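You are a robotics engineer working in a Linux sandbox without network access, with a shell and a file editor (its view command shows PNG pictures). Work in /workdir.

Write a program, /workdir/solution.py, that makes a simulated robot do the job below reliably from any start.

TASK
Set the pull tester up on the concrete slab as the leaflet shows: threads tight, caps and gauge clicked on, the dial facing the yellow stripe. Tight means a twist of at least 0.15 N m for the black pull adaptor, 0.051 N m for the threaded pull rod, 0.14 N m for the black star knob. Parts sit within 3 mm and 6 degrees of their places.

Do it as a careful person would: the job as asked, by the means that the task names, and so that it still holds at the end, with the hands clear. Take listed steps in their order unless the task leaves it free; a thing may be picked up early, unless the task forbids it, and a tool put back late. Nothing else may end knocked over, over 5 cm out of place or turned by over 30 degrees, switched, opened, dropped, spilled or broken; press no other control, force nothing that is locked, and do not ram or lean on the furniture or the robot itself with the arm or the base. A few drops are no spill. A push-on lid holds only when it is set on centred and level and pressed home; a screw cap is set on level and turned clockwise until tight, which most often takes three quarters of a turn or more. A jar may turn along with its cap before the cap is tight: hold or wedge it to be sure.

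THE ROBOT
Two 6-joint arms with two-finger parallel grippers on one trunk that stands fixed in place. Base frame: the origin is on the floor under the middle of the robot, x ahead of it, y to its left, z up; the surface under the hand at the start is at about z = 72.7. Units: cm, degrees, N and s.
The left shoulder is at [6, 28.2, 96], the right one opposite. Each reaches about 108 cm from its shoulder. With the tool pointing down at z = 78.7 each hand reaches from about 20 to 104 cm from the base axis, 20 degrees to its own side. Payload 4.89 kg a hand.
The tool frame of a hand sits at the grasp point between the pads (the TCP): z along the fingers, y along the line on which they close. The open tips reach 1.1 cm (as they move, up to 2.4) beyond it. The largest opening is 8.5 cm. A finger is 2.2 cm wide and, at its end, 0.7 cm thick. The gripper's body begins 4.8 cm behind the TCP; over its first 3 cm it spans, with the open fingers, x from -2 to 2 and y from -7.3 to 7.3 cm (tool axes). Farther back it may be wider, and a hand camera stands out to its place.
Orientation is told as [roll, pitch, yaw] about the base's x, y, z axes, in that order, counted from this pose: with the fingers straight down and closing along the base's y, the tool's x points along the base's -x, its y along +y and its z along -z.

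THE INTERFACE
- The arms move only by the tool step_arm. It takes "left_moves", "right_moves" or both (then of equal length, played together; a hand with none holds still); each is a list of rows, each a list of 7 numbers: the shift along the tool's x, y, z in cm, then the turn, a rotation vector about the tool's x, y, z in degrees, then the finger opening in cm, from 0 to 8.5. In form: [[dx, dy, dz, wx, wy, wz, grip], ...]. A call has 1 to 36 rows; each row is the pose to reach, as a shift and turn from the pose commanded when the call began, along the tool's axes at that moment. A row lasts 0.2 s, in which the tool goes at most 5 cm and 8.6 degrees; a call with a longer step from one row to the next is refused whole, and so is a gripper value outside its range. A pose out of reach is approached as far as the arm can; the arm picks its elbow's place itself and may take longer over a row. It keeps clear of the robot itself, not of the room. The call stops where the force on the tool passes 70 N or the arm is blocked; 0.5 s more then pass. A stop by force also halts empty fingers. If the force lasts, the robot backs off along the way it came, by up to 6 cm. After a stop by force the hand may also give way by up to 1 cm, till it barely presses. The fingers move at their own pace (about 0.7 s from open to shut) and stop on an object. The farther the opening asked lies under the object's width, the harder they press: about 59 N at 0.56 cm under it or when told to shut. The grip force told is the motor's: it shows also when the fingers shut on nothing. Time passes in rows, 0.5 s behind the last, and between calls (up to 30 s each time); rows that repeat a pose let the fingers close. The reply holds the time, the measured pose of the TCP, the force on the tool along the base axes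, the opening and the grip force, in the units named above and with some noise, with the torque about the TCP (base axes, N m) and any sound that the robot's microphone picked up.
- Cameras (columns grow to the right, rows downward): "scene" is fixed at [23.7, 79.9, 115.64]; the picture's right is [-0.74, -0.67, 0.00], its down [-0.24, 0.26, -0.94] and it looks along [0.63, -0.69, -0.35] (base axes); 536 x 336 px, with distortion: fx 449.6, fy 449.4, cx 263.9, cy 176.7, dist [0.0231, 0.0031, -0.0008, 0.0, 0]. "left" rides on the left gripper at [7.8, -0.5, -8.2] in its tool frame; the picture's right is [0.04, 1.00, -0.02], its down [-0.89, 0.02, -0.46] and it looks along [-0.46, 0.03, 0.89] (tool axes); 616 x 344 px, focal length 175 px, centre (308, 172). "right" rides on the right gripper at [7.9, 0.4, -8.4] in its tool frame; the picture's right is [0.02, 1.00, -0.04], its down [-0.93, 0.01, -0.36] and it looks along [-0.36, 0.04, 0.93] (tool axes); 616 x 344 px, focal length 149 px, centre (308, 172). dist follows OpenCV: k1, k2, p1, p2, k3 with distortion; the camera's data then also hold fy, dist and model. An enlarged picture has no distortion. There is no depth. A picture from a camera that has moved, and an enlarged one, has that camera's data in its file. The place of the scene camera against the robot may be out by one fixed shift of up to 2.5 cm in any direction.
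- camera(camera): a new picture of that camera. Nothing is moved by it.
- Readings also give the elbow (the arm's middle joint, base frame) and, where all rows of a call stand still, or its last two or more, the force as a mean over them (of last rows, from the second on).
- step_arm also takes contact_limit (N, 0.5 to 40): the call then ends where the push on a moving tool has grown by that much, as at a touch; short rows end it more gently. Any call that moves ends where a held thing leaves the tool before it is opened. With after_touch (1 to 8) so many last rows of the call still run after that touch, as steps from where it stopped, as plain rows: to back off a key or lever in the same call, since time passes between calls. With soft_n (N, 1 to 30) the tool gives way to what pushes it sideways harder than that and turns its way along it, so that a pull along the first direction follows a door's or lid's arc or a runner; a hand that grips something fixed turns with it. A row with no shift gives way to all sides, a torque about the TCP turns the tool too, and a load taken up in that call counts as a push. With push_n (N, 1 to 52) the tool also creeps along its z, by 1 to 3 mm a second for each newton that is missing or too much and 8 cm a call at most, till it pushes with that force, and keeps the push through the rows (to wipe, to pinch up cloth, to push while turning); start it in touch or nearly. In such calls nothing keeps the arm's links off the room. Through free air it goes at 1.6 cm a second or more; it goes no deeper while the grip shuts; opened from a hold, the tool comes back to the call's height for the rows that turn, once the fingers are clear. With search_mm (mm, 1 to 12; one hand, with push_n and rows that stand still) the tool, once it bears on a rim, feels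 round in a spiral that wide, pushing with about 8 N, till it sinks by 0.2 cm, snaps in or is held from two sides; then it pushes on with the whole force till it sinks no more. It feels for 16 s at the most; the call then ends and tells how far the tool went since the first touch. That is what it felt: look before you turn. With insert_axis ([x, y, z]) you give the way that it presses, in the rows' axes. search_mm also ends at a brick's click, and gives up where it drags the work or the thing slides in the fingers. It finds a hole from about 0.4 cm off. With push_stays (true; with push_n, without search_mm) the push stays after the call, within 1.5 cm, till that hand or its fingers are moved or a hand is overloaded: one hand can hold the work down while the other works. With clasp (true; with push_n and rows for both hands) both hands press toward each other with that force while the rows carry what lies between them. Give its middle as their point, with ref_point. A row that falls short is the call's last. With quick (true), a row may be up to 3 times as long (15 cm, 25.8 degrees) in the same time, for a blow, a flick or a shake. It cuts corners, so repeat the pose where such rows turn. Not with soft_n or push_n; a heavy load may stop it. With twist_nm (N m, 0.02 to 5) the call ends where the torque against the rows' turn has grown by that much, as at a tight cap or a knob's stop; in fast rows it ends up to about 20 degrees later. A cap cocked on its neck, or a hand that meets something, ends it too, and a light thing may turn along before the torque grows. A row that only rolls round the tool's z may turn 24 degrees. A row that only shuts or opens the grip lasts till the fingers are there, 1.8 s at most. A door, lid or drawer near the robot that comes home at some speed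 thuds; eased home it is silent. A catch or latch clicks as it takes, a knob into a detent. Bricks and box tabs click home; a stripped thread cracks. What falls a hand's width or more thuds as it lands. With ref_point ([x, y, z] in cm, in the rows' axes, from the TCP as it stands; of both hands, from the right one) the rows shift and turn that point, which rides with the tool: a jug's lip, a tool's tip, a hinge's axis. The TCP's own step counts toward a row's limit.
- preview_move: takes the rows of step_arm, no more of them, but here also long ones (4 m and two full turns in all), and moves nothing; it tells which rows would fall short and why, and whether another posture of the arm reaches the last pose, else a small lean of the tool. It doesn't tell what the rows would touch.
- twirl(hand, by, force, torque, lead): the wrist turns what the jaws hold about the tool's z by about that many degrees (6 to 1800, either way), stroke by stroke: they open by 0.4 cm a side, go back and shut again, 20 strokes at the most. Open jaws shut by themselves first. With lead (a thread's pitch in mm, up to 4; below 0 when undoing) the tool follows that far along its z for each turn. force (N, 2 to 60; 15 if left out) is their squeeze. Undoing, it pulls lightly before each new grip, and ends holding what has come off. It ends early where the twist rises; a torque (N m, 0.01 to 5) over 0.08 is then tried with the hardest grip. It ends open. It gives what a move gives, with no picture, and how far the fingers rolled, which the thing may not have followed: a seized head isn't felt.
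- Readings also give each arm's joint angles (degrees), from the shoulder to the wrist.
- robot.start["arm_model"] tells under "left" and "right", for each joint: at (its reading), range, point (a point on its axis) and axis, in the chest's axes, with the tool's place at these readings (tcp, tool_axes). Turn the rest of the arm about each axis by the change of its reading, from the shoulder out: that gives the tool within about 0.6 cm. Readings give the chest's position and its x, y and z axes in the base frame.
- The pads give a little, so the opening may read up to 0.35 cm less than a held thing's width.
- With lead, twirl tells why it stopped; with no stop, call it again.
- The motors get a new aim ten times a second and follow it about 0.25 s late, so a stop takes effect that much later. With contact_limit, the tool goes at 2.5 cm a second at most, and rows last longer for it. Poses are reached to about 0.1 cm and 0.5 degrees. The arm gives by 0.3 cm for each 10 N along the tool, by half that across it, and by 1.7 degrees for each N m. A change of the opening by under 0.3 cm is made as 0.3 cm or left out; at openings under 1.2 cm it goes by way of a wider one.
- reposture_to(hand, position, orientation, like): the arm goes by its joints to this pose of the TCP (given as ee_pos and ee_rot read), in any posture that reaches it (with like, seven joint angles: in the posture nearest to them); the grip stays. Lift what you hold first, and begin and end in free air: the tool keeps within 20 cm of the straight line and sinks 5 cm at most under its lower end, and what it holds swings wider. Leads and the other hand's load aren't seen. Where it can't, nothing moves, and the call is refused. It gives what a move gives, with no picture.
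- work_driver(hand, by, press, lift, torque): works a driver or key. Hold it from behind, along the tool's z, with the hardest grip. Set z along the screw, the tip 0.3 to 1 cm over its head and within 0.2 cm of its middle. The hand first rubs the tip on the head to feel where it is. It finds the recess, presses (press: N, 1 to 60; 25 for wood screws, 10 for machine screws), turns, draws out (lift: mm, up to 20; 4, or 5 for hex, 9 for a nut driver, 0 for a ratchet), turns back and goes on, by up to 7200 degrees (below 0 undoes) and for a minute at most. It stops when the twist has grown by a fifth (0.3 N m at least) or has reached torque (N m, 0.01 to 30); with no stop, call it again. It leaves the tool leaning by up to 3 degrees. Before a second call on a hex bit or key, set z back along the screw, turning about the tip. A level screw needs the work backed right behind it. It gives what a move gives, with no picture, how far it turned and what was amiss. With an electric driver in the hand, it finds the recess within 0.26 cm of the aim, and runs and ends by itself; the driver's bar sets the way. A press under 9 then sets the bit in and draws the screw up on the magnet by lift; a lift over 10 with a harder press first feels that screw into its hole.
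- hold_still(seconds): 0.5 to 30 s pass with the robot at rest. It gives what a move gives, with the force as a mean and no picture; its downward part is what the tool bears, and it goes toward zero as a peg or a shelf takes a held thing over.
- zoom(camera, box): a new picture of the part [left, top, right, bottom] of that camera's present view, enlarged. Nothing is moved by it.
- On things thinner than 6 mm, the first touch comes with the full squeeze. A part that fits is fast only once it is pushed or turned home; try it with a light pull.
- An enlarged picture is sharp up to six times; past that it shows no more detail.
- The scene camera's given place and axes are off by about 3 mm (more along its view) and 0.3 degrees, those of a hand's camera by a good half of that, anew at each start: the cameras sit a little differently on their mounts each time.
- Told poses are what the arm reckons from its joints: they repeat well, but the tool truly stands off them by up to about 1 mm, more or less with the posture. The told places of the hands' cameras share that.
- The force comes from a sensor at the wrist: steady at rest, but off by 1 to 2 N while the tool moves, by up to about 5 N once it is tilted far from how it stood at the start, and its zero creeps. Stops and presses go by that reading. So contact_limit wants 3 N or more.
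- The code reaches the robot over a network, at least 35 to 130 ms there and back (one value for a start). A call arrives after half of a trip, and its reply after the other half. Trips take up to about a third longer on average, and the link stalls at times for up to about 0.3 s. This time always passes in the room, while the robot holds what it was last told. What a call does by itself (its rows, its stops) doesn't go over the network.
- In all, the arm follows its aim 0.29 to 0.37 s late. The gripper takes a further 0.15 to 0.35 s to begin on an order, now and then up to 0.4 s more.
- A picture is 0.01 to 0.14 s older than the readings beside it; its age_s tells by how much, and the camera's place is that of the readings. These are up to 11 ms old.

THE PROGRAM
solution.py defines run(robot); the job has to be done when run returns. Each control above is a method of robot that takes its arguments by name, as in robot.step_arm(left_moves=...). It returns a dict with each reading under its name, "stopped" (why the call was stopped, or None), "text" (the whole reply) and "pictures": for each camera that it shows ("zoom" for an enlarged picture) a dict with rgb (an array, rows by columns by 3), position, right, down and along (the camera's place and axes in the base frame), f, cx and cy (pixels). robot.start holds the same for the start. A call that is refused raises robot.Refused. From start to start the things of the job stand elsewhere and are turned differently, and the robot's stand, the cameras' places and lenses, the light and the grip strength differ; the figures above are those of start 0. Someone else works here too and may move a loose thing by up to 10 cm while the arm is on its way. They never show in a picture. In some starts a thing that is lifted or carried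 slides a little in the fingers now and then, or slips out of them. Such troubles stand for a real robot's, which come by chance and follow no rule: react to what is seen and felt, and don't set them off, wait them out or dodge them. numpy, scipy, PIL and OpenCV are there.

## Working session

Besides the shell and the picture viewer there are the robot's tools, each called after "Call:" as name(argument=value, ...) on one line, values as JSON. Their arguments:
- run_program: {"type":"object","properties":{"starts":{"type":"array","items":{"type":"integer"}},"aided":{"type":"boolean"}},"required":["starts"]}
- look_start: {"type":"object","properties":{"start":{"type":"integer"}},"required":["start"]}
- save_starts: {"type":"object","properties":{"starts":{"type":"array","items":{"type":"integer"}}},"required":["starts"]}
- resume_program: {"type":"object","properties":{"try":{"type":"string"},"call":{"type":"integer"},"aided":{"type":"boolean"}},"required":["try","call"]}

Start 0 reads:
time: 0.0
left_ee_pos: [72.34, 28.76, 99.57]
left_ee_rot: [0.0, 0.0, 0.0]
left_ft_force: [0.0, 0.0, 0.0]
left_wrist_torque: [0.0, 0.0, 0.0]
left_finger_gap: 8.53
left_grip_force: 0.0
left_joint angles: [-0.1, 25.8, 0.0, 79.7, 105.5, 90.0, -0.2]
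left_elbow: [24.49, 41.3, 134.21]
right_ee_pos: [68.18, -32.57, 103.18]
right_ee_rot: [0.0, -0.1, 0.0]
right_ft_force: [0.0, 0.0, 0.0]
right_wrist_torque: [0.0, 0.0, 0.0]
right_finger_gap: 8.53
right_grip_force: 0.0
right_joint angles: [-3.7, 18.2, 0.0, 85.1, 103.4, 90.0, -3.7]
right_elbow: [19.31, -42.2, 136.4]
chest position: [0.02, -0.02, 96.0]
chest axes: [[1.0, -0.0001, 0.0], [0.0001, 1.0, 0.0], [0.0, 0.0, 1.0]]
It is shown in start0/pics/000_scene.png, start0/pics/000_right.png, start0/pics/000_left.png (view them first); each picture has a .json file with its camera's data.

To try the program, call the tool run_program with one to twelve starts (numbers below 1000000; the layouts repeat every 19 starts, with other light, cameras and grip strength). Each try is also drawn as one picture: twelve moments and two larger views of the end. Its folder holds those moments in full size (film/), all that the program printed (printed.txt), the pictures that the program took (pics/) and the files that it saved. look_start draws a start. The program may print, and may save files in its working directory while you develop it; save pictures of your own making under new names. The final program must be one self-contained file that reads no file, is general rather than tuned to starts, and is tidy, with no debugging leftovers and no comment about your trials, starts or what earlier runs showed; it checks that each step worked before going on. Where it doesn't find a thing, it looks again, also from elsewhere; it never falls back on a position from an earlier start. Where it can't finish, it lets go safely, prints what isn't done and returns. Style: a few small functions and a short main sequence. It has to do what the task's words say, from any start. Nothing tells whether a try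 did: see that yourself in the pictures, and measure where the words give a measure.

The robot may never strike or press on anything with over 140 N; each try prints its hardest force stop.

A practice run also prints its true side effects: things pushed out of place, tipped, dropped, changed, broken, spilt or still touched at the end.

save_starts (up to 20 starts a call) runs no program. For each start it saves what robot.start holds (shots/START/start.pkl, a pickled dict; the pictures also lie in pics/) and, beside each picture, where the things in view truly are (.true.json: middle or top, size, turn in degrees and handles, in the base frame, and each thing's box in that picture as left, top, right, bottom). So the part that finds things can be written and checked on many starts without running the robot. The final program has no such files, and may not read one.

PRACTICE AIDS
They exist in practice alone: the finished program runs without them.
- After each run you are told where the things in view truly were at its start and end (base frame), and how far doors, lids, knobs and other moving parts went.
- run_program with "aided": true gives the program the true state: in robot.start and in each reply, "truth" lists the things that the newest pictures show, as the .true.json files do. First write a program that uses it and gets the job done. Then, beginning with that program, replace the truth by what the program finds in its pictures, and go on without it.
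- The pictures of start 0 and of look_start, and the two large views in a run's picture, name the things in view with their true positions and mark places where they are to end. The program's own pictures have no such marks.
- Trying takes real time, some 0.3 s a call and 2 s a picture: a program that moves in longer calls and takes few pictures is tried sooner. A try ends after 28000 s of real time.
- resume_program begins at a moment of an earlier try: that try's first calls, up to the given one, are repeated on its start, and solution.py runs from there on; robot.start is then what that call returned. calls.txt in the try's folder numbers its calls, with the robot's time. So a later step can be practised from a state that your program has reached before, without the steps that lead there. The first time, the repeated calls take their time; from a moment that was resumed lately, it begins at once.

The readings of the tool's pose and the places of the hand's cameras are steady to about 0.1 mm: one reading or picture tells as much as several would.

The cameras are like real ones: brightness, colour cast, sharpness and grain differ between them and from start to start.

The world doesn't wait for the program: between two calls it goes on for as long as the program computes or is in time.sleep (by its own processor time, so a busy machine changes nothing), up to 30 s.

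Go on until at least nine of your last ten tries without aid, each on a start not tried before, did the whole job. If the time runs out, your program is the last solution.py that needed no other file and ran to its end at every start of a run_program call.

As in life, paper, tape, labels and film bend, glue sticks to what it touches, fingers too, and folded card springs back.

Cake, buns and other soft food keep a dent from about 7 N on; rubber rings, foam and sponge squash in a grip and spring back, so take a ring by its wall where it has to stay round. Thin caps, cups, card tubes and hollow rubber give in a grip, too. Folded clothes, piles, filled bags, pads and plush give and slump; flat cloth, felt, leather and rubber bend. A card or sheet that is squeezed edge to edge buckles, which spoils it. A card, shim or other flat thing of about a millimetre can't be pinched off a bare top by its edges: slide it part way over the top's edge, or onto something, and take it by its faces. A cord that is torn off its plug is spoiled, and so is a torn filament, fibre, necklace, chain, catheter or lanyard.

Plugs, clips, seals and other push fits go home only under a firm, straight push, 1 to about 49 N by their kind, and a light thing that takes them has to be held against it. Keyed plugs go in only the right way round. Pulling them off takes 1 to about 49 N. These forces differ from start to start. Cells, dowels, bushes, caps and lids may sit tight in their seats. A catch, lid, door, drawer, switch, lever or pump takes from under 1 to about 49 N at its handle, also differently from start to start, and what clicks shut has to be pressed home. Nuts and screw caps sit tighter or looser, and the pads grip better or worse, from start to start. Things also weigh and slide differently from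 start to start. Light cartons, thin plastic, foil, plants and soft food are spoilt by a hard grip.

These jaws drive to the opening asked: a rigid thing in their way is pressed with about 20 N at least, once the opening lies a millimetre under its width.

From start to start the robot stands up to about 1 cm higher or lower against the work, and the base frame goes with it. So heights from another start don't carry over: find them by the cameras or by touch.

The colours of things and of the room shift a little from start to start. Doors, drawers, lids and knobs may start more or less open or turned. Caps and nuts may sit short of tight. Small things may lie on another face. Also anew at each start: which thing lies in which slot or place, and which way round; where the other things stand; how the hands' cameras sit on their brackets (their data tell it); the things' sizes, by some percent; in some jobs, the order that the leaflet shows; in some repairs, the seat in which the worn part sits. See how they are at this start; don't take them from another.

```bash
cd /workdir; ls -laR . | head -50; cat start0/pics/*.json; nproc; free -g; python3 -c "import cv2, scipy, numpy; print(cv2.__version__, scipy.__version__, numpy.__version__)"
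```

```text
.:
total 16
drwxr-xr-x  4 agent agent 4096 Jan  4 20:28 .
drwxr-xr-x 22 root  root  4096 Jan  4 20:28 ..
drwxr-xr-x  2 agent agent 4096 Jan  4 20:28 pics
drwxr-xr-x  3 agent agent 4096 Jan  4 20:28 start0

./pics:
total 8
drwxr-xr-x 2 agent agent 4096 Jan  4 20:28 .
drwxr-xr-x 4 agent agent 4096 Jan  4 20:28 ..

./start0:
total 12
drwxr-xr-x 3 agent agent 4096 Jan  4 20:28 .
drwxr-xr-x 4 agent agent 4096 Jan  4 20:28 ..
drwxr-xr-x 2 agent agent 4096 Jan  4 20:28 pics

./start0/pics:
total 900
drwxr-xr-x 2 agent agent   4096 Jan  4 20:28 .
drwxr-xr-x 3 agent agent   4096 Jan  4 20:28 ..
-rw-r--r-- 1 agent agent    193 Jan  1  1970 000_left.json
-rw-r--r-- 1 agent agent 349956 Jan  1  1970 000_left.png
-rw-r--r-- 1 agent agent    195 Jan  1  1970 000_right.json
-rw-r--r-- 1 agent agent 278224 Jan  1  1970 000_right.png
-rw-r--r-- 1 agent agent    268 Jan  1  1970 000_scene.json
-rw-r--r-- 1 agent agent 267723 Jan  1  1970 000_scene.png
{"position": [64.58, 28.12, 107.73], "right": [-0.0347, 0.9992, 0.0168], "down": [0.8857, 0.023, 0.4638], "along": [0.4631, 0.031, -0.8858], "f": 174.7, "cx": 308.0, "cy": 172.0, "age_s": 0.04}{"position": [60.26, -32.25, 111.49], "right": [-0.0228, 0.999, 0.0389], "down": [0.9312, 0.007, 0.3644], "along": [0.3638, 0.0445, -0.9304], "f": 148.6, "cx": 308.0, "cy": 172.0, "age_s": 0.038}{"position": [23.7, 79.9, 115.64], "right": [-0.7387, -0.674, 0.0], "down": [-0.2386, 0.2615, -0.9352], "along": [0.6304, -0.6909, -0.354], "f": 449.6, "cx": 263.9, "cy": 176.7, "fy": 449.4, "dist": [0.0231, 0.0031, -0.0008, 0.0, 0], "model": "radial", "age_s": 0.094}2
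               total        used        free      shared  buff/cache   available
Mem:               3           0           3           0           0           3
Swap:              0           0           0
4.12.0 1.16.1 2.3.5
```

View /workdir/start0/pics/000_scene.png

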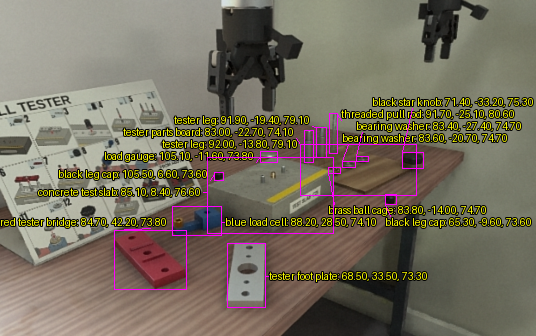

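View /workdir/start0/pics/000_right.png

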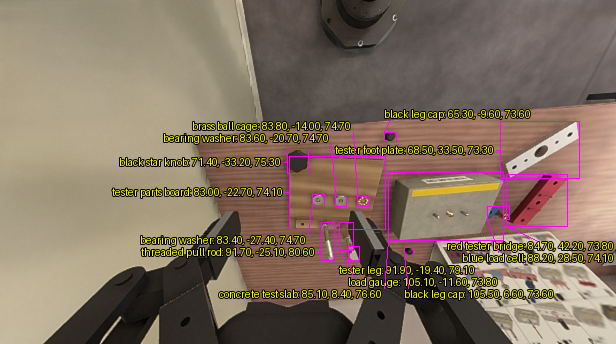

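View /workdir/start0/pics/000_left.png

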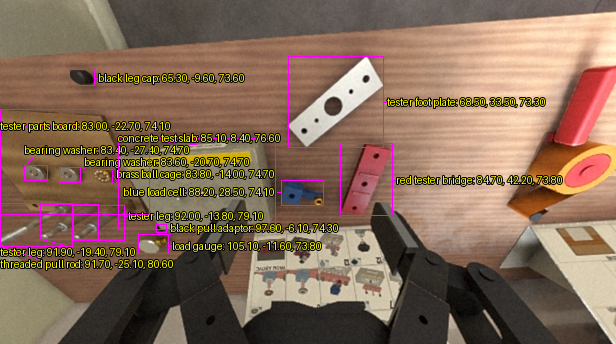

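Call:
save_starts(starts=[0,1,2,3,4,5,6,7,8,9,10,11,12,13,14,15,16,17,18])

```text
shots/0: start.pkl, pics/000_scene.true.json, pics/000_right.true.json, pics/000_left.true.json
shots/1: start.pkl, pics/000_scene.true.json, pics/000_right.true.json, pics/000_left.true.json
shots/2: start.pkl, pics/000_scene.true.json, pics/000_right.true.json, pics/000_left.true.json
shots/3: start.pkl, pics/000_scene.true.json, pics/000_right.true.json, pics/000_left.true.json
shots/4: start.pkl, pics/000_scene.true.json, pics/000_right.true.json, pics/000_left.true.json
shots/5: start.pkl, pics/000_scene.true.json, pics/000_right.true.json, pics/000_left.true.json
shots/6: start.pkl, pics/000_scene.true.json, pics/000_right.true.json, pics/000_left.true.json
shots/7: start.pkl, pics/000_scene.true.json, pics/000_right.true.json, pics/000_left.true.json
shots/8: start.pkl, pics/000_scene.true.json, pics/000_right.true.json, pics/000_left.true.json
shots/9: start.pkl, pics/000_scene.true.json, pics/000_right.true.json, pics/000_left.true.json
shots/10: start.pkl, pics/000_scene.true.json, pics/000_right.true.json, pics/000_left.true.json
shots/11: start.pkl, pics/000_scene.true.json, pics/000_right.true.json, pics/000_left.true.json
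shots/12: start.pkl, pics/000_scene.true.json, pics/000_right.true.json, pics/000_left.true.json
shots/13: start.pkl, pics/000_scene.true.json, pics/000_right.true.json, pics/000_left.true.json
shots/14: start.pkl, pics/000_scene.true.json, pics/000_right.true.json, pics/000_left.true.json
shots/15: start.pkl, pics/000_scene.true.json, pics/000_right.true.json, pics/000_left.true.json
shots/16: start.pkl, pics/000_scene.true.json, pics/000_right.true.json, pics/000_left.true.json
shots/17: start.pkl, pics/000_scene.true.json, pics/000_right.true.json, pics/000_left.true.json
shots/18: start.pkl, pics/000_scene.true.json, pics/000_right.true.json, pics/000_left.true.json
```

```bash
cd /workdir; ls -R shots | head -30; cat shots/0/pics/*scene.true.json
```

```text
shots:
0
1
10
11
12
13
14
15
16
17
18
2
3
4
5
6
7
8
9

shots/0:
pics
start.pkl

shots/0/pics:
000_left.json
000_left.png
000_left.true.json
000_right.json
{"time_s": 0.0, "things": [{"name": "tester foot plate", "centre": [68.5, 33.5, 73.3], "size": [17.4, 5.5, 1.2], "yaw": 132.0, "tilt": 0, "foot_top_z": [72.7, 73.9], "box": [227, 243, 265, 307]}, {"name": "red tester bridge", "centre": [84.7, 42.2, 73.8], "size": [17.4, 5.5, 2.2], "yaw": 170.0, "tilt": 0, "foot_top_z": [72.7, 74.8], "box": [114, 230, 186, 289]}, {"name": "blue load cell", "centre": [88.2, 28.5, 74.1], "size": [4.1, 9.4, 2.9], "yaw": 166.0, "tilt": 0, "foot_top_z": [72.7, 75.6], "box": [172, 206, 221, 235]}, {"name": "tester leg", "centre": [92.0, -13.8, 79.1], "size": [2.3, 2.3, 9.6], "yaw": 112.0, "tilt": 0, "foot_top_z": [74.3, 84.0], "box": [304, 130, 313, 162]}, {"name": "bearing washer", "centre": [83.6, -20.7, 74.7], "size": [3.3, 3.3, 0.5], "yaw": -93.0, "tilt": 0, "foot_top_z": [74.4, 74.9], "box": [342, 161, 355, 167]}, {"name": "tester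 leg", "centre": [91.9, -19.4, 79.1], "size": [2.3, 2.3, 9.6], "yaw": 110.0, "tilt": 0, "foot_top_z": [74.3, 84.0], "box": [316, 127, 326, 157]}, {"name": "bearing washer", "centre": [83.4, -27.4, 74.7], "size": [3.3, 3.3, 0.5], "yaw": 95.0, "tilt": 0, "foot_top_z": [74.4, 74.9], "box": [356, 156, 368, 161]}, {"name": "brass ball cage", "centre": [83.8, -14.0, 74.7], "size": [3.3, 3.3, 0.6], "yaw": -89.0, "tilt": 0, "foot_top_z": [74.4, 75.0], "box": [328, 167, 340, 173]}, {"name": "black pull adaptor", "centre": [97.6, -6.1, 74.3], "size": [2.8, 2.8, 3.3], "yaw": 5.0, "tilt": 0, "foot_top_z": [72.7, 76.0]}, {"name": "threaded pull rod", "centre": [91.7, -25.1, 80.6], "size": [1.9, 2.2, 12.5], "yaw": 53.0, "tilt": 0, "foot_top_z": [74.3, 86.8], "box": [329, 113, 337, 153]}, {"name": "black star knob", "centre": [71.4, -33.2, 75.3], "size": [5.6, 4.9, 3.3], "yaw": -92.0, "tilt": 0, "foot_top_z": [73.6, 76.9], "box": [402, 152, 423, 168]}, {"name": "load gauge", "centre": [105.1, -11.6, 73.8], "size": [5.1, 2.3, 7.5], "yaw": 20.0, "tilt": 90, "foot_top_z": [72.7, 74.9], "box": [260, 151, 277, 162]}, {"name": "black leg cap", "centre": [65.3, -9.6, 73.6], "size": [2.3, 2.3, 1.7], "yaw": 97.0, "tilt": 0, "foot_top_z": [72.7, 74.4], "box": [385, 194, 396, 204]}, {"name": "black leg cap", "centre": [105.5, 6.6, 73.6], "size": [2.3, 2.3, 1.7], "yaw": -83.0, "tilt": 0, "foot_top_z": [72.7, 74.4], "box": [214, 172, 223, 180]}, {"name": "concrete test slab", "centre": [85.1, 8.4, 76.6], "size": [24.6, 17.4, 7.8], "yaw": -84.0, "tilt": 0, "foot_top_z": [72.7, 80.5], "box": [207, 157, 333, 233]}, {"name": "tester parts board", "centre": [83.0, -22.7, 74.1], "size": [25.6, 23.6, 2.8], "yaw": -92.0, "tilt": 0, "foot_top_z": [72.7, 75.5], "box": [300, 144, 416, 195]}]}
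```

```bash
cd /workdir; cat > dump.py <<'E'
import json,sys,pickle
for s in range(19):
    T={}
    for c in ['scene','left','right']:
        d=json.load(open(f'shots/{s}/pics/000_{c}.true.json'))
        for t in d['things']:
            T[(t['name'],tuple(t.get('centre',t.get('top',[0]))))]=t
    st=pickle.load(open(f'shots/{s}/start.pkl','rb'))
    print('start',s, st['left_ee_pos'],st['right_ee_pos'], st['pictures']['scene']['position'], [round(st['pictures'][c]['f']) for c in ['scene','left','right']])
    for k in sorted(T):
        t=T[k]; print('   ',t['name'],t['centre'],t['size'],t['yaw'],t['tilt'],t['foot_top_z'],{a:b for a,b in t.items() if a not in('name','centre','size','yaw','tilt','foot_top_z','box')})
E
python3 dump.py > dump.txt; head -70 dump.txt; grep start dump.txt; python3 -c "
import pickle
s=pickle.load(open('shots/0/start.pkl','rb'))
for k,v in s.items():
    if k!='pictures': print(k,repr(v))
print({k:(v if k!='rgb' else v.shape) for k,v in s['pictures']['left'].items()})
"
```

```text
start 0 [72.34, 28.76, 99.57] [68.18, -32.57, 103.18] [ 23.7   79.9  115.64] [450, 175, 149]
    bearing washer [83.4, -27.4, 74.7] [3.3, 3.3, 0.5] 95.0 0 [74.4, 74.9] {}
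    bearing washer [83.6, -20.7, 74.7] [3.3, 3.3, 0.5] -93.0 0 [74.4, 74.9] {}
    black leg cap [65.3, -9.6, 73.6] [2.3, 2.3, 1.7] 97.0 0 [72.7, 74.4] {}
    black leg cap [105.5, 6.6, 73.6] [2.3, 2.3, 1.7] -83.0 0 [72.7, 74.4] {}
    black pull adaptor [97.6, -6.1, 74.3] [2.8, 2.8, 3.3] 5.0 0 [72.7, 76.0] {}
    black star knob [71.4, -33.2, 75.3] [5.6, 4.9, 3.3] -92.0 0 [73.6, 76.9] {}
    blue load cell [88.2, 28.5, 74.1] [4.1, 9.4, 2.9] 166.0 0 [72.7, 75.6] {}
    brass ball cage [83.8, -14.0, 74.7] [3.3, 3.3, 0.6] -89.0 0 [74.4, 75.0] {}
    concrete test slab [85.1, 8.4, 76.6] [24.6, 17.4, 7.8] -84.0 0 [72.7, 80.5] {}
    load gauge [105.1, -11.6, 73.8] [5.1, 2.3, 7.5] 20.0 90 [72.7, 74.9] {}
    red tester bridge [84.7, 42.2, 73.8] [17.4, 5.5, 2.2] 170.0 0 [72.7, 74.8] {}
    tester foot plate [68.5, 33.5, 73.3] [17.4, 5.5, 1.2] 132.0 0 [72.7, 73.9] {}
    tester leg [91.9, -19.4, 79.1] [2.3, 2.3, 9.6] 110.0 0 [74.3, 84.0] {}
    tester leg [92.0, -13.8, 79.1] [2.3, 2.3, 9.6] 112.0 0 [74.3, 84.0] {}
    tester parts board [83.0, -22.7, 74.1] [25.6, 23.6, 2.8] -92.0 0 [72.7, 75.5] {}
    threaded pull rod [91.7, -25.1, 80.6] [1.9, 2.2, 12.5] 53.0 0 [74.3, 86.8] {}
start 1 [56.01, 1.54, 107.14] [50.52, -39.38, 108.43] [ 21.79  72.25 117.34] [377, 169, 160]
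    bearing washer [52.6, -30.0, 74.5] [3.1, 3.1, 0.5] -76.0 0 [74.3, 74.7] {}
    bearing washer [54.1, -36.0, 74.5] [3.1, 3.1, 0.5] 94.0 0 [74.3, 74.7] {}
    black leg cap [42.3, -7.6, 73.5] [2.1, 2.1, 1.6] 17.0 0 [72.7, 74.3] {}
    black leg cap [75.8, -27.7, 73.5] [2.1, 2.1, 1.6] 135.0 0 [72.7, 74.3] {}
    black pull adaptor [79.3, -12.2, 74.2] [2.6, 2.6, 3.1] 80.0 0 [72.7, 75.7] {}
    black star knob [38.7, -46.0, 74.2] [5.2, 4.5, 3.1] 154.0 0 [72.6, 75.7] {}
    blue load cell [61.8, 11.7, 74.0] [3.8, 8.8, 2.7] -161.0 0 [72.6, 75.3] {}
    brass ball cage [55.7, -42.0, 74.6] [3.1, 3.1, 0.6] -60.0 0 [74.3, 74.8] {}
    concrete test slab [57.7, -8.4, 76.3] [22.9, 16.2, 7.3] -61.0 0 [72.6, 79.9] {}
    load gauge [46.7, -34.7, 74.6] [4.8, 2.1, 7.0] 97.0 90 [73.5, 75.6] {}
    red tester bridge [52.5, 25.9, 73.7] [16.2, 5.2, 2.0] -101.0 0 [72.7, 74.7] {}
    tester foot plate [40.7, 12.5, 73.2] [16.2, 5.2, 1.1] -99.0 0 [72.7, 73.8] {}
    tester leg [59.9, -27.7, 78.7] [2.1, 2.1, 9.0] 24.0 0 [74.2, 83.1] {}
    tester leg [61.2, -32.8, 78.7] [2.1, 2.1, 9.0] -52.0 0 [74.2, 83.1] {}
    tester parts board [54.1, -38.0, 73.9] [23.9, 22.0, 2.6] -76.0 0 [72.6, 75.2] {}
    threaded pull rod [62.5, -37.9, 80.0] [1.8, 2.1, 11.6] -76.0 0 [74.2, 85.8] {}
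start 2 [51.47, 22.03, 109.21] [66.47, -35.81, 102.33] [ 26.14 127.92 132.52] [448, 163, 173]
    bearing washer [65.5, -26.0, 75.1] [3.4, 3.4, 0.5] 89.0 0 [74.8, 75.4] {}
    bearing washer [65.7, -19.0, 75.1] [3.4, 3.4, 0.5] 104.0 0 [74.8, 75.4] {}
    black leg cap [47.6, -24.5, 73.9] [2.4, 2.4, 1.8] 123.0 0 [73.0, 74.8] {}
    black leg cap [57.2, -16.5, 74.9] [2.4, 2.4, 1.8] -173.0 0 [74.0, 75.8] {}
    black pull adaptor [85.4, 18.5, 74.7] [2.9, 2.9, 3.4] 22.0 0 [73.0, 76.4] {}
    black star knob [54.3, -40.2, 74.7] [5.9, 5.1, 3.4] -145.0 0 [73.0, 76.4] {}
    blue load cell [77.0, 28.5, 74.5] [4.3, 9.9, 3.0] 50.0 0 [73.0, 76.0] {}
    brass ball cage [65.9, -12.0, 75.1] [3.4, 3.4, 0.6] -108.0 0 [74.8, 75.5] {}
    concrete test slab [67.4, 10.8, 77.1] [25.8, 18.3, 8.2] -65.0 0 [73.0, 81.2] {}
    load gauge [69.9, -40.1, 74.2] [5.4, 2.4, 7.9] -61.0 90 [73.0, 75.4] {}
    red tester bridge [67.7, 37.9, 74.1] [18.3, 5.8, 2.3] 71.0 0 [73.0, 75.3] {}
    tester foot plate [52.1, 45.7, 73.6] [18.3, 5.8, 1.3] -109.0 0 [73.0, 74.3] {}
    tester leg [74.3, -17.6, 79.8] [2.4, 2.4, 10.1] 172.0 0 [74.7, 84.8] {}
    tester leg [74.5, -11.7, 79.8] [2.4, 2.4, 10.1] 67.0 0 [74.7, 84.8] {}
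    tester parts board [65.1, -21.1, 74.4] [26.9, 24.8, 2.9] -92.0 0 [73.0, 75.9] {}
    threaded pull rod [74.2, -23.5, 81.3] [2.0, 2.4, 13.1] 48.0 0 [74.7, 87.8] {}
start 3 [60.86, 18.81, 99.77] [47.15, -30.26, 101.47] [ 16.08  84.8  117.5 ] [420, 160, 168]
    bearing washer [56.6, -28.9, 74.4] [3.0, 3.0, 0.5] -106.0 0 [74.1, 74.6] {}
    bearing washer [60.0, -17.2, 74.4] [3.0, 3.0, 0.5] 69.0 0 [74.1, 74.6] {}
    black leg cap [40.7, -2.2, 73.3] [2.1, 2.1, 1.6] 15.0 0 [72.5, 74.1] {}
    black leg cap [48.9, 0.5, 73.3] [2.1, 2.1, 1.6] 85.0 0 [72.5, 74.1] {}
    black pull adaptor [77.0, 0.7, 74.0] [2.5, 2.5, 3.0] 160.0 0 [72.5, 75.5] {}
    black star knob [45.3, -22.3, 74.0] [5.2, 4.5, 3.0] -47.0 0 [72.5, 75.5] {}
    blue load cell [64.0, 30.7, 73.9] [3.7, 8.6, 2.6] -127.0 0 [72.5, 75.2] {}
    brass ball cage [58.3, -23.1, 74.4] [3.0, 3.0, 0.6] 64.0 0 [74.1, 74.7] {}
    concrete test slab [59.4, 8.1, 76.1] [22.5, 15.9, 7.1] -55.0 0 [72.5, 79.7] {}
    load gauge [79.1, -16.0, 73.6] [4.7, 2.1, 6.8] -46.0 90 [72.5, 74.6] {}
    red tester bridge [61.8, 41.0, 73.5] [15.9, 5.1, 2.0] 144.0 0 [72.5, 74.5] {}
    tester foot plate [45.8, 26.5, 73.1] [15.9, 5.1, 1.1] -93.0 0 [72.5, 73.7] {}
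    tester leg [65.9, -23.8, 78.4] [2.1, 2.1, 8.8] -106.0 0 [74.0, 82.8] {}
    tester leg [67.3, -18.9, 78.4] [2.1, 2.1, 8.8] -106.0 0 [74.0, 82.8] {}
    tester parts board [57.3, -24.7, 73.8] [23.4, 21.6, 2.5] -106.0 0 [72.5, 75.1] {}
    threaded pull rod [64.5, -28.8, 79.7] [1.8, 2.1, 11.4] -129.0 0 [74.0, 85.4] {}
start 4 [55.1, 10.41, 109.81] [66.47, -34.67, 99.62] [  9.8   77.64 110.88] [420, 180, 169]
    bearing washer [63.6, -25.8, 75.4] [3.4, 3.4, 0.5] 103.0 0 [75.2, 75.7] {}
start 0 [72.34, 28.76, 99.57] [68.18, -32.57, 103.18] [ 23.7   79.9  115.64] [450, 175, 149]
start 1 [56.01, 1.54, 107.14] [50.52, -39.38, 108.43] [ 21.79  72.25 117.34] [377, 169, 160]
start 2 [51.47, 22.03, 109.21] [66.47, -35.81, 102.33] [ 26.14 127.92 132.52] [448, 163, 173]
start 3 [60.86, 18.81, 99.77] [47.15, -30.26, 101.47] [ 16.08  84.8  117.5 ] [420, 160, 168]
start 4 [55.1, 10.41, 109.81] [66.47, -34.67, 99.62] [  9.8   77.64 110.88] [420, 180, 169]
start 5 [54.05, 14.85, 109.93] [67.49, -37.65, 99.14] [ 18.87  84.69 112.6 ] [419, 151, 154]
start 6 [54.61, 12.37, 100.58] [61.0, -25.05, 104.2] [  6.63  75.75 105.87] [461, 161, 150]
start 7 [53.95, 15.13, 108.42] [64.74, -32.16, 104.78] [ 47.7   96.4  131.44] [416, 160, 144]
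start 8 [60.14, 4.8, 100.66] [68.86, -41.78, 106.24] [ 46.53  75.7  125.71] [372, 158, 157]
start 9 [59.48, 15.21, 107.35] [55.58, -34.35, 102.16] [ 17.74  70.33 115.94] [463, 158, 155]
start 10 [51.42, 22.25, 110.31] [59.9, -25.2, 108.23] [ -3.82 117.79 133.59] [466, 174, 158]
start 11 [53.44, 16.88, 109.42] [58.25, -29.61, 107.86] [  2.43  85.5  124.12] [373, 161, 163]
start 12 [55.65, 6.81, 108.66] [59.36, -45.24, 107.38] [ 18.65  84.12 108.24] [431, 152, 168]
start 13 [62.54, 27.26, 105.67] [59.69, -23.89, 100.14] [ 53.93  97.83 110.04] [407, 145, 153]
start 14 [56.05, -0.22, 103.5] [58.93, -46.68, 110.49] [ -6.45 103.97 128.86] [471, 160, 173]
start 15 [54.39, 13.52, 108.88] [46.74, -37.61, 103.62] [ 34.79 113.22 139.52] [457, 152, 153]
start 16 [55.21, 9.77, 103.56] [52.7, -28.36, 108.16] [ 33.66  96.43 113.  ] [394, 167, 171]
start 17 [61.26, 26.06, 98.03] [66.51, -36.22, 104.46] [ 33.16  90.58 107.86] [443, 166, 154]
start 18 [55.38, 8.86, 107.11] [52.04, -38.36, 104.05] [ 24.14  82.96 115.88] [395, 151, 167]
stopped None
text 'time: 0.0\nleft_ee_pos: [72.34, 28.76, 99.57]\nleft_ee_rot: [0.0, 0.0, 0.0]\nleft_ft_force: [0.0, 0.0, 0.0]\nleft_wrist_torque: [0.0, 0.0, 0.0]\nleft_finger_gap: 8.53\nleft_grip_force: 0.0\nleft_joint angles: [-0.1, 25.8, 0.0, 79.7, 105.5, 90.0, -0.2]\nleft_elbow: [24.49, 41.3, 134.21]\nright_ee_pos: [68.18, -32.57, 103.18]\nright_ee_rot: [0.0, -0.1, 0.0]\nright_ft_force: [0.0, 0.0, 0.0]\nright_wrist_torque: [0.0, 0.0, 0.0]\nright_finger_gap: 8.53\nright_grip_force: 0.0\nright_joint angles: [-3.7, 18.2, 0.0, 85.1, 103.4, 90.0, -3.7]\nright_elbow: [19.31, -42.2, 136.4]\nchest position: [0.02, -0.02, 96.0]\nchest axes: [[1.0, -0.0001, 0.0], [0.0001, 1.0, 0.0], [0.0, 0.0, 1.0]]'
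time 0.0
left_ee_pos [72.34, 28.76, 99.57]
left_ee_rot [0.0, 0.0, 0.0]
left_ft_force [0.0, 0.0, 0.0]
left_wrist_torque [0.0, 0.0, 0.0]
left_finger_gap 8.53
left_grip_force 0.0
left_joint angles [-0.1, 25.8, 0.0, 79.7, 105.5, 90.0, -0.2]
left_elbow [24.49, 41.3, 134.21]
right_ee_pos [68.18, -32.57, 103.18]
right_ee_rot [0.0, -0.1, 0.0]
right_ft_force [0.0, 0.0, 0.0]
right_wrist_torque [0.0, 0.0, 0.0]
right_finger_gap 8.53
right_grip_force 0.0
right_joint angles [-3.7, 18.2, 0.0, 85.1, 103.4, 90.0, -3.7]
right_elbow [19.31, -42.2, 136.4]
chest position [0.02, -0.02, 96.0]
chest axes [[1.0, -0.0001, 0.0], [0.0001, 1.0, 0.0], [0.0, 0.0, 1.0]]
arm_model {'left': {'at': [-0.14, 25.84, 0.0, 79.66, 105.52, 90.01, -0.16], 'range': [[-170.0, 170.0], [-95.0, 112.0], [0.0, 0.0], [2.0, 164.0], [-66.0, 273.0], [-170.0, 170.0], [-175.0, 175.0]], 'point': [[6.0, 42.0, 0.0], [6.03, 28.2, 0.0], [6.03, 28.2, 0.0], [24.53, 41.35, 38.25], [62.3, 41.44, 27.77], [62.33, 28.74, 27.77], [72.34, 28.76, 17.78]], 'axis': [[0.0, 0.0, -1.0], [-0.0024, 1.0, 0.0], [0.0, 0.0, 0.0], [-0.0024, 1.0, 0.0], [0.0024, -1.0, 0.0], [1.0, 0.0024, 0.0003], [-0.0003, -0.0003, 1.0]], 'slides': [False, False, False, False, False, False, False], 'tcp': [72.34, 28.77, 3.57], 'tool_axes': [[-1.0, 0.0003, -0.0003], [0.0003, 1.0, 0.0003], [0.0003, 0.0003, -1.0]]}, 'right': {'at': [-3.67, 18.18, 0.0, 85.13, 103.41, 89.98, -3.66], 'range': [[-170.0, 170.0], [-95.0, 112.0], [0.0, 0.0], [2.0, 164.0], [-66.0, 273.0], [-170.0, 170.0], [-175.0, 175.0]], 'point': [[6.0, -42.0, 0.0], [6.88, -28.23, 0.0], [6.88, -28.23, 0.0], [19.28, -42.15, 40.38], [57.35, -44.59, 31.35], [58.16, -31.92, 31.35], [68.16, -32.56, 21.37]], 'axis': [[0.0, 0.0, 1.0], [0.0641, 0.9979, 0.0], [0.0, 0.0, 0.0], [0.0641, 0.9979, 0.0], [-0.0641, -0.9979, 0.0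], [-0.9979, 0.0641, -0.0017], [0.0017, 0.0002, -1.0]], 'slides': [False, False, False, False, False, False, False], 'tcp': [68.18, -32.56, 7.17], 'tool_axes': [[-1.0, 0.0003, -0.0017], [0.0003, 1.0, 0.0002], [0.0017, 0.0002, -1.0]]}}
{'position': array([ 64.58,  28.12, 107.73]), 'right': array([-0.0347,  0.9992,  0.0168]), 'down': array([0.8857, 0.023 , 0.4638]), 'along': array([ 0.4631,  0.031 , -0.8858]), 'f': 174.7, 'cx': 308.0, 'cy': 172.0, 'age_s': 0.04, 'rgb': (344, 616, 3)}
```

```bash
cd /workdir; cat > solution.py <<'E'
import numpy as np
from PIL import Image
def run(robot):
    def z(cam,box,name):
        r=robot.zoom(camera=cam,box=box)
        p=r['pictures']['zoom']
        print(name,{k:(v if k!='rgb' else v.shape) for k,v in p.items()}, r.keys(), r['text'])
    z('scene',[0,70,200,270],'a')
    z('scene',[0,90,90,180],'a')
    z('left',[240,220,410,320],'b')
    z('left',[270,40,410,220],'c')
    z('left',[0,100,170,260],'d')
    z('left',[140,130,280,230],'d')
    z('scene',[200,140,340,240],'a')
    z('scene',[290,100,430,210],'a')
    z('scene',[100,190,280,320],'a')
    r=robot.camera(camera='left'); print(r.keys(), r['text'])
    r=robot.step_arm(left_moves=[[0,0,-1,0,0,0,8.5]]); print(r.keys(), r['text'], r['pictures'].keys())
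    print(r.get('truth'))
E
```

```text
(no output)
```

Call:
run_program(starts=[0], aided=true)

```text
start 0: the program ran to its end; ended at 2 s after 11 calls; force stops 0; side effects: none; picture: runs/002_start0/film.png
truly, at the start (base frame, cm): tester foot plate middle [68.5, 33.5, 73.3], turned 132.0 degrees; red tester bridge middle [84.7, 42.2, 73.8], turned 170.0 degrees; blue load cell middle [88.2, 28.5, 74.1], turned 166.0 degrees; tester leg middle [92.0, -13.8, 79.1], turned 112.0 degrees; bearing washer middle [83.6, -20.7, 74.7], turned -93.0 degrees; tester leg middle [91.9, -19.4, 79.1], turned 110.0 degrees; bearing washer middle [83.4, -27.4, 74.7], turned 95.0 degrees; brass ball cage middle [83.8, -14.0, 74.7], turned -89.0 degrees; black pull adaptor middle [97.6, -6.1, 74.3], turned 5.0 degrees; threaded pull rod middle [91.7, -25.1, 80.6], turned 53.0 degrees; black star knob middle [71.4, -33.2, 75.3], turned -92.0 degrees; load gauge middle [105.1, -11.6, 73.8], turned 20.0 degrees; black leg cap middle [65.3, -9.6, 73.6], turned 97.0 degrees; black leg cap middle [105.5, 6.6, 73.6], turned -83.0 degrees; concrete test slab middle [85.1, 8.4, 76.6], turned -84.0 degrees; tester parts board middle [83.0, -22.7, 74.1], turned -92.0 degrees
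truly, at the end (base frame, cm): tester foot plate middle [68.5, 33.5, 73.3], turned 132.0 degrees; red tester bridge middle [84.7, 42.2, 73.8], turned 170.0 degrees; blue load cell middle [88.2, 28.5, 74.1], turned 166.0 degrees; tester leg middle [92.0, -13.8, 79.1], turned 112.0 degrees; bearing washer middle [83.6, -20.7, 74.7], turned -93.0 degrees; tester leg middle [91.9, -19.4, 79.1], turned 110.0 degrees; bearing washer middle [83.4, -27.4, 74.7], turned 95.0 degrees; brass ball cage middle [83.8, -14.0, 74.7], turned -89.0 degrees; black pull adaptor middle [97.6, -6.1, 74.3], turned 5.0 degrees; threaded pull rod middle [91.7, -25.1, 80.6], turned 53.0 degrees; black star knob middle [71.4, -33.2, 75.3], turned -92.0 degrees; load gauge middle [105.1, -11.6, 73.8], turned 20.0 degrees; black leg cap middle [65.3, -9.6, 73.6], turned 97.0 degrees; black leg cap middle [105.5, 6.6, 73.6], turned -83.0 degrees; concrete test slab middle [85.1, 8.4, 76.6], turned -84.0 degrees; tester parts board middle [83.0, -22.7, 74.1], turned -92.0 degrees
8.53
right_grip_force: 0.0
right_joint angles: [-3.7, 18.2, 0.0, 85.1, 103.4, 90.0, -3.7]
right_elbow: [19.31, -42.2, 136.4]
left joints allow a turn about the tool's z of: [170.0, -170.0]
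chest position: [0.02, -0.02, 96.0]
chest axes: [[1.0, 0.0, 0.0], [0.0, 1.0, 0.0], [0.0, 0.0, 1.0]] dict_keys([])
[{'name': 'tester foot plate', 'centre': [68.5, 33.5, 73.3], 'size': [17.4, 5.5, 1.2], 'yaw': 132.0, 'tilt': 0, 'foot_top_z': [72.7, 73.9]}, {'name': 'red tester bridge', 'centre': [84.7, 42.2, 73.8], 'size': [17.4, 5.5, 2.2], 'yaw': 170.0, 'tilt': 0, 'foot_top_z': [72.7, 74.8]}, {'name': 'blue load cell', 'centre': [88.2, 28.5, 74.1], 'size': [4.1, 9.4, 2.9], 'yaw': 166.0, 'tilt': 0, 'foot_top_z': [72.7, 75.6]}, {'name': 'tester leg', 'centre': [92.0, -13.8, 79.1], 'size': [2.3, 2.3, 9.6], 'yaw': 112.0, 'tilt': 0, 'foot_top_z': [74.3, 84.0]}, {'name': 'bearing washer', 'centre': [83.6, -20.7, 74.7], 'size': [3.3, 3.3, 0.5], 'yaw': -93.0, 'tilt': 0, 'foot_top_z': [74.4, 74.9]}, {'name': 'tester leg', 'centre': [91.9, -19.4, 79.1], 'size': [2.3, 2.3, 9.6], 'yaw': 110.0, 'tilt': 0, 'foot_top_z': [74.3, 84.0]}, {'name': 'bearing washer', 'centre': [83.4, -27.4, 74.7], 'size': [3.3, 3.3, 0.5], 'yaw': 95.0, 'tilt': 0, 'foot_top_z': [74.4, 74.9]}, {'name': 'brass ball cage', 'centre': [83.8, -14.0, 74.7], 'size': [3.3, 3.3, 0.6], 'yaw': -89.0, 'tilt': 0, 'foot_top_z': [74.4, 75.0]}, {'name': 'black pull adaptor', 'centre': [97.6, -6.1, 74.3], 'size': [2.8, 2.8, 3.3], 'yaw': 5.0, 'tilt': 0, 'foot_top_z': [72.7, 76.0]}, {'name': 'threaded pull rod', 'centre': [91.7, -25.1, 80.6], 'size': [1.9, 2.2, 12.5], 'yaw': 53.0, 'tilt': 0, 'foot_top_z': [74.3, 86.8]}, {'name': 'black star knob', 'centre': [71.4, -33.2, 75.3], 'size': [5.6, 4.9, 3.3], 'yaw': -92.0, 'tilt': 0, 'foot_top_z': [73.6, 76.9]}, {'name': 'load gauge', 'centre': [105.1, -11.6, 73.8], 'size': [5.1, 2.3, 7.5], 'yaw': 20.0, 'tilt': 90, 'foot_top_z': [72.7, 74.9]}, {'name': 'black leg cap', 'centre': [65.3,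 -9.6, 73.6], 'size': [2.3, 2.3, 1.7], 'yaw': 97.0, 'tilt': 0, 'foot_top_z': [72.7, 74.4]}, {'name': 'black leg cap', 'centre': [105.5, 6.6, 73.6], 'size': [2.3, 2.3, 1.7], 'yaw': -83.0, 'tilt': 0, 'foot_top_z': [72.7, 74.4]}, {'name': 'concrete test slab', 'centre': [85.1, 8.4, 76.6], 'size': [24.6, 17.4, 7.8], 'yaw': -84.0, 'tilt': 0, 'foot_top_z': [72.7, 80.5]}, {'name': 'tester parts board', 'centre': [83.0, -22.7, 74.1], 'size': [25.6, 23.6, 2.8], 'yaw': -92.0, 'tilt': 0, 'foot_top_z': [72.7, 75.5]}]
```

```bash
cd /workdir; ls -R runs/002_start0; cut -c1-600 runs/002_start0/printed.txt | head -60; cat runs/002_start0/calls.txt
```

```text
runs/002_start0:
calls.txt
film
film.png
pics
printed.txt
solution.py

runs/002_start0/film:
00_0s.png
01_0s.png
02_0s.png
03_0s.png
04_0s.png
05_0s.png
06_2s.png
07_2s.png
08_2s.png
09_2s.png
10_2s.png
11_2s.png

runs/002_start0/pics:
000_left.json
000_left.png
000_right.json
000_right.png
000_scene.json
000_scene.png
001_zoom.json
001_zoom.png
002_zoom.json
002_zoom.png
003_zoom.json
003_zoom.png
004_zoom.json
004_zoom.png
005_zoom.json
005_zoom.png
006_zoom.json
006_zoom.png
007_zoom.json
007_zoom.png
008_zoom.json
008_zoom.png
009_zoom.json
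009_zoom.png
010_left.json
010_left.png
a {'position': array([ 23.7 ,  79.9 , 115.64]), 'right': array([-0.7387, -0.674 ,  0.    ]), 'down': array([-0.2386,  0.2615, -0.9352]), 'along': array([ 0.6304, -0.6909, -0.354 ]), 'f': 746.7, 'cx': 473.1, 'cy': 176.8, 'age_s': 0.042, 'rgb': (332, 536, 3)} dict_keys(['stopped', 'text', '1.66 times; it has an f, cx and cy of its own', 'truth', 'pictures']) 1.66 times; it has an f, cx and cy of its own
a {'position': array([ 23.7 ,  79.9 , 115.64]), 'right': array([-0.7387, -0.674 ,  0.    ]), 'down': array([-0.2386,  0.2615, -0.9352]), 'along': array([ 0.6304, -0.6909, -0.354 ]), 'f': 1664.3, 'cx': 1054.7, 'cy': 319.2, 'age_s': 0.055, 'rgb': (332, 536, 3)} dict_keys(['stopped', 'text', '3.70 times; it has an f, cx and cy of its own', 'truth', 'pictures']) 3.70 times; it has an f, cx and cy of its own
b {'position': array([ 64.59,  28.12, 107.74]), 'right': array([-0.0347,  0.9993,  0.0165]), 'down': array([0.8854, 0.0231, 0.4643]), 'along': array([ 0.4636,  0.0307, -0.8856]), 'f': 601.1, 'cx': 249.5, 'cy': -165.1, 'age_s': 0.024, 'rgb': (344, 616, 3)} dict_keys(['stopped', 'text', '3.44 times; it has an f, cx and cy of its own', 'truth', 'pictures']) 3.44 times; it has an f, cx and cy of its own
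c {'position': array([ 64.58,  28.12, 107.74]), 'right': array([-0.0348,  0.9992,  0.0166]), 'down': array([0.8855, 0.0231, 0.4642]), 'along': array([ 0.4634,  0.0308, -0.8856]), 'f': 333.9, 'cx': 246.8, 'cy': 252.3, 'age_s': 0.025, 'rgb': (344, 616, 3)} dict_keys(['stopped', 'text', '1.91 times; it has an f, cx and cy of its own', 'truth', 'pictures']) 1.91 times; it has an f, cx and cy of its own
d {'position': array([ 64.58,  28.12, 107.74]), 'right': array([-0.0348,  0.9992,  0.0166]), 'down': array([0.8855, 0.0231, 0.4641]), 'along': array([ 0.4633,  0.0309, -0.8857]), 'f': 375.7, 'cx': 662.2, 'cy': 154.8, 'age_s': 0.025, 'rgb': (344, 616, 3)} dict_keys(['stopped', 'text', '2.15 times; it has an f, cx and cy of its own', 'truth', 'pictures']) 2.15 times; it has an f, cx and cy of its own
d {'position': array([ 64.58,  28.12, 107.74]), 'right': array([-0.0348,  0.9992,  0.0167]), 'down': array([0.8856, 0.0231, 0.464 ]), 'along': array([ 0.4633,  0.0309, -0.8857]), 'f': 601.1, 'cx': 645.1, 'cy': 144.5, 'age_s': 0.048, 'rgb': (344, 616, 3)} dict_keys(['stopped', 'text', '3.44 times; it has an f, cx and cy of its own', 'truth', 'pictures']) 3.44 times; it has an f, cx and cy of its own
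a {'position': array([ 23.7 ,  79.9 , 115.64]), 'right': array([-0.7387, -0.674 ,  0.    ]), 'down': array([-0.2386,  0.2615, -0.9352]), 'along': array([ 0.6304, -0.6909, -0.354 ]), 'f': 1490.8, 'cx': 247.6, 'cy': 121.7, 'age_s': 0.06, 'rgb': (332, 536, 3)} dict_keys(['stopped', 'text', '3.32 times; it has an f, cx and cy of its own', 'truth', 'pictures']) 3.32 times; it has an f, cx and cy of its own
a {'position': array([ 23.7 ,  79.9 , 115.64]), 'right': array([-0.7387, -0.674 ,  0.    ]), 'down': array([-0.2386,  0.2615, -0.9352]), 'along': array([ 0.6304, -0.6909, -0.354 ]), 'f': 1356.4, 'cx': -21.2, 'cy': 231.1, 'age_s': 0.094, 'rgb': (332, 536, 3)} dict_keys(['stopped', 'text', '3.02 times; it has an f, cx and cy of its own', 'truth', 'pictures']) 3.02 times; it has an f, cx and cy of its own
a {'position': array([ 23.7 ,  79.9 , 115.64]), 'right': array([-0.7387, -0.674 ,  0.    ]), 'down': array([-0.2386,  0.2615, -0.9352]), 'along': array([ 0.6304, -0.6909, -0.354 ]), 'f': 1149.0, 'cx': 456.1, 'cy': -34.2, 'age_s': 0.041, 'rgb': (332, 536, 3)} dict_keys(['stopped', 'text', '2.56 times; it has an f, cx and cy of its own', 'truth', 'pictures']) 2.56 times; it has an f, cx and cy of its own
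dict_keys(['stopped', 'text', 'taken', 'truth', 'pictures']) taken
dict_keys(['stopped', 'text', 'time', 'left_ee_pos', 'left_ee_rot', 'left_ft_force', 'left_wrist_torque', 'left_finger_gap', 'left_grip_force', 'left_joint angles', 'left_elbow', 'right_ee_pos', 'right_ee_rot', 'right_ft_force', 'right_wrist_torque', 'right_finger_gap', 'right_grip_force', 'right_joint angles', 'right_elbow', "left joints allow a turn about the tool's z of", 'chest position', 'chest axes', 'truth', 'pictures']) time: 1.9
left_ee_pos: [72.32, 28.76, 100.54]
left_ee_rot: [0.0, 0.0, 0.0]
left_ft_force: [0.2, 0.6, -0.8]
left_wrist_torque: [-0.07, 0.03, -0.02]
left_finger_gap: 8.53
left_grip_force: 0.0
left_joint angles: [-0.1, 25.5, 0.0, 78.7, 104.2, 90.0, -0.2]
left_elbow: [24.3, 41.31, 134.41]
right_ee_pos: [68.17, -32.57, 103.18]
right_ee_rot: [0.0, -0.1, 0.0]
right_ft_force: [0.0, 0.2, 0.2]
right_wrist_torque: [-0.03, 0.0, 0.0]
right_finger_gap: 8.53
right_grip_force: 0.0
right_joint angles: [-3.7, 18.2, 0.0, 85.1, 103.4, 90.0, -3.7]
right_elbow: [19.31, -42.2, 136.4]
left joints allow a turn about the tool's z of: [170.0, -170.0]
chest position: [0.02, -0.02, 96.0]
chest axes: [[1.0, 0.0, 0.0], [0.0, 1.0, 0.0], [0.0, 0.0, 1.0]] dict_keys([])
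[{'name': 'tester foot plate', 'centre': [68.5, 33.5, 73.3], 'size': [17.4, 5.5, 1.2], 'yaw': 132.0, 'tilt': 0, 'foot_top_z': [72.7, 73.9]}, {'name': 'red tester bridge', 'centre': [84.7, 42.2, 73.8], 'size': [17.4, 5.5, 2.2], 'yaw': 170.0, 'tilt': 0, 'foot_top_z': [72.7, 74.8]}, {'name': 'blue load cell', 'centre': [88.2, 28.5, 74.1], 'size': [4.1, 9.4, 2.9], 'yaw': 166.0, 'tilt': 0, 'foot_top_z': [72.7, 75.6]}, {'name': 'tester leg', 'centre': [92.0, -13.8, 79.1], 'size': [2.3, 2.3, 9.6], 'yaw': 112.0, 'tilt': 0, 'foot_top_z': [74.3, 84.0]}, {'name': 'bearing washer', 'centre': [83.6, -20.7,
1 0.1 s zoom
2 0.2 s zoom
3 0.2 s zoom
4 0.3 s zoom
5 0.5 s zoom
6 0.5 s zoom
7 0.6 s zoom
8 0.7 s zoom
9 0.8 s zoom
10 0.9 s camera
11 1.9 s step_arm
```

View /workdir/runs/002_start0/film.png

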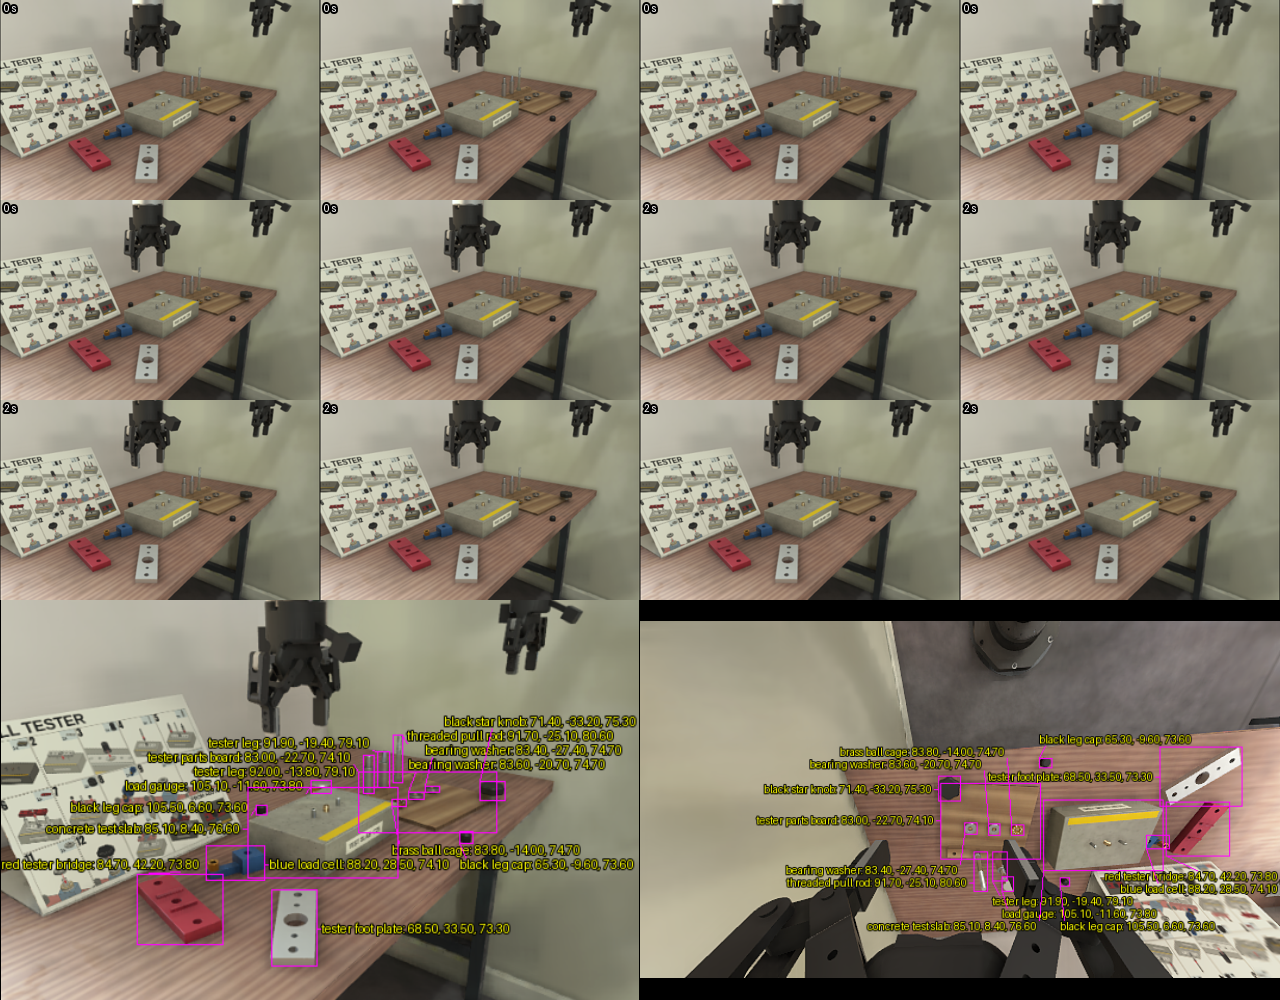

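```bash
cd /workdir; cat > sheet.py <<'E'
import sys
from PIL import Image, ImageDraw
def sheet(files,out,cols=3,scale=1.0,labels=None):
    ims=[Image.open(f).convert('RGB') if isinstance(f,str) else Image.fromarray(f) for f in files]
    w=int(max(i.width for i in ims)*scale);h=int(max(i.height for i in ims)*scale)
    rows=(len(ims)+cols-1)//cols
    S=Image.new('RGB',(w*cols,h*rows))
    for k,i in enumerate(ims):
        if scale!=1: i=i.resize((int(i.width*scale),int(i.height*scale)),Image.LANCZOS)
        S.paste(i,((k%cols)*w,(k//cols)*h))
        l=labels[k] if labels else (files[k][-28:] if isinstance(files[k],str) else str(k))
        ImageDraw.Draw(S).text(((k%cols)*w+3,(k//cols)*h+2),l,fill=(0,255,255))
    S.save(out)
if __name__=='__main__':
    sheet(sys.argv[4:],sys.argv[1],int(sys.argv[2]),float(sys.argv[3]))
E
python3 sheet.py v_scene.jpg 4 0.85 $(for i in $(seq 0 18); do echo shots/$i/pics/000_scene.png; done)
python3 sheet.py v1.jpg 3 1 runs/002_start0/pics/00[1-9]_zoom.png
```

```text
(no output)
```

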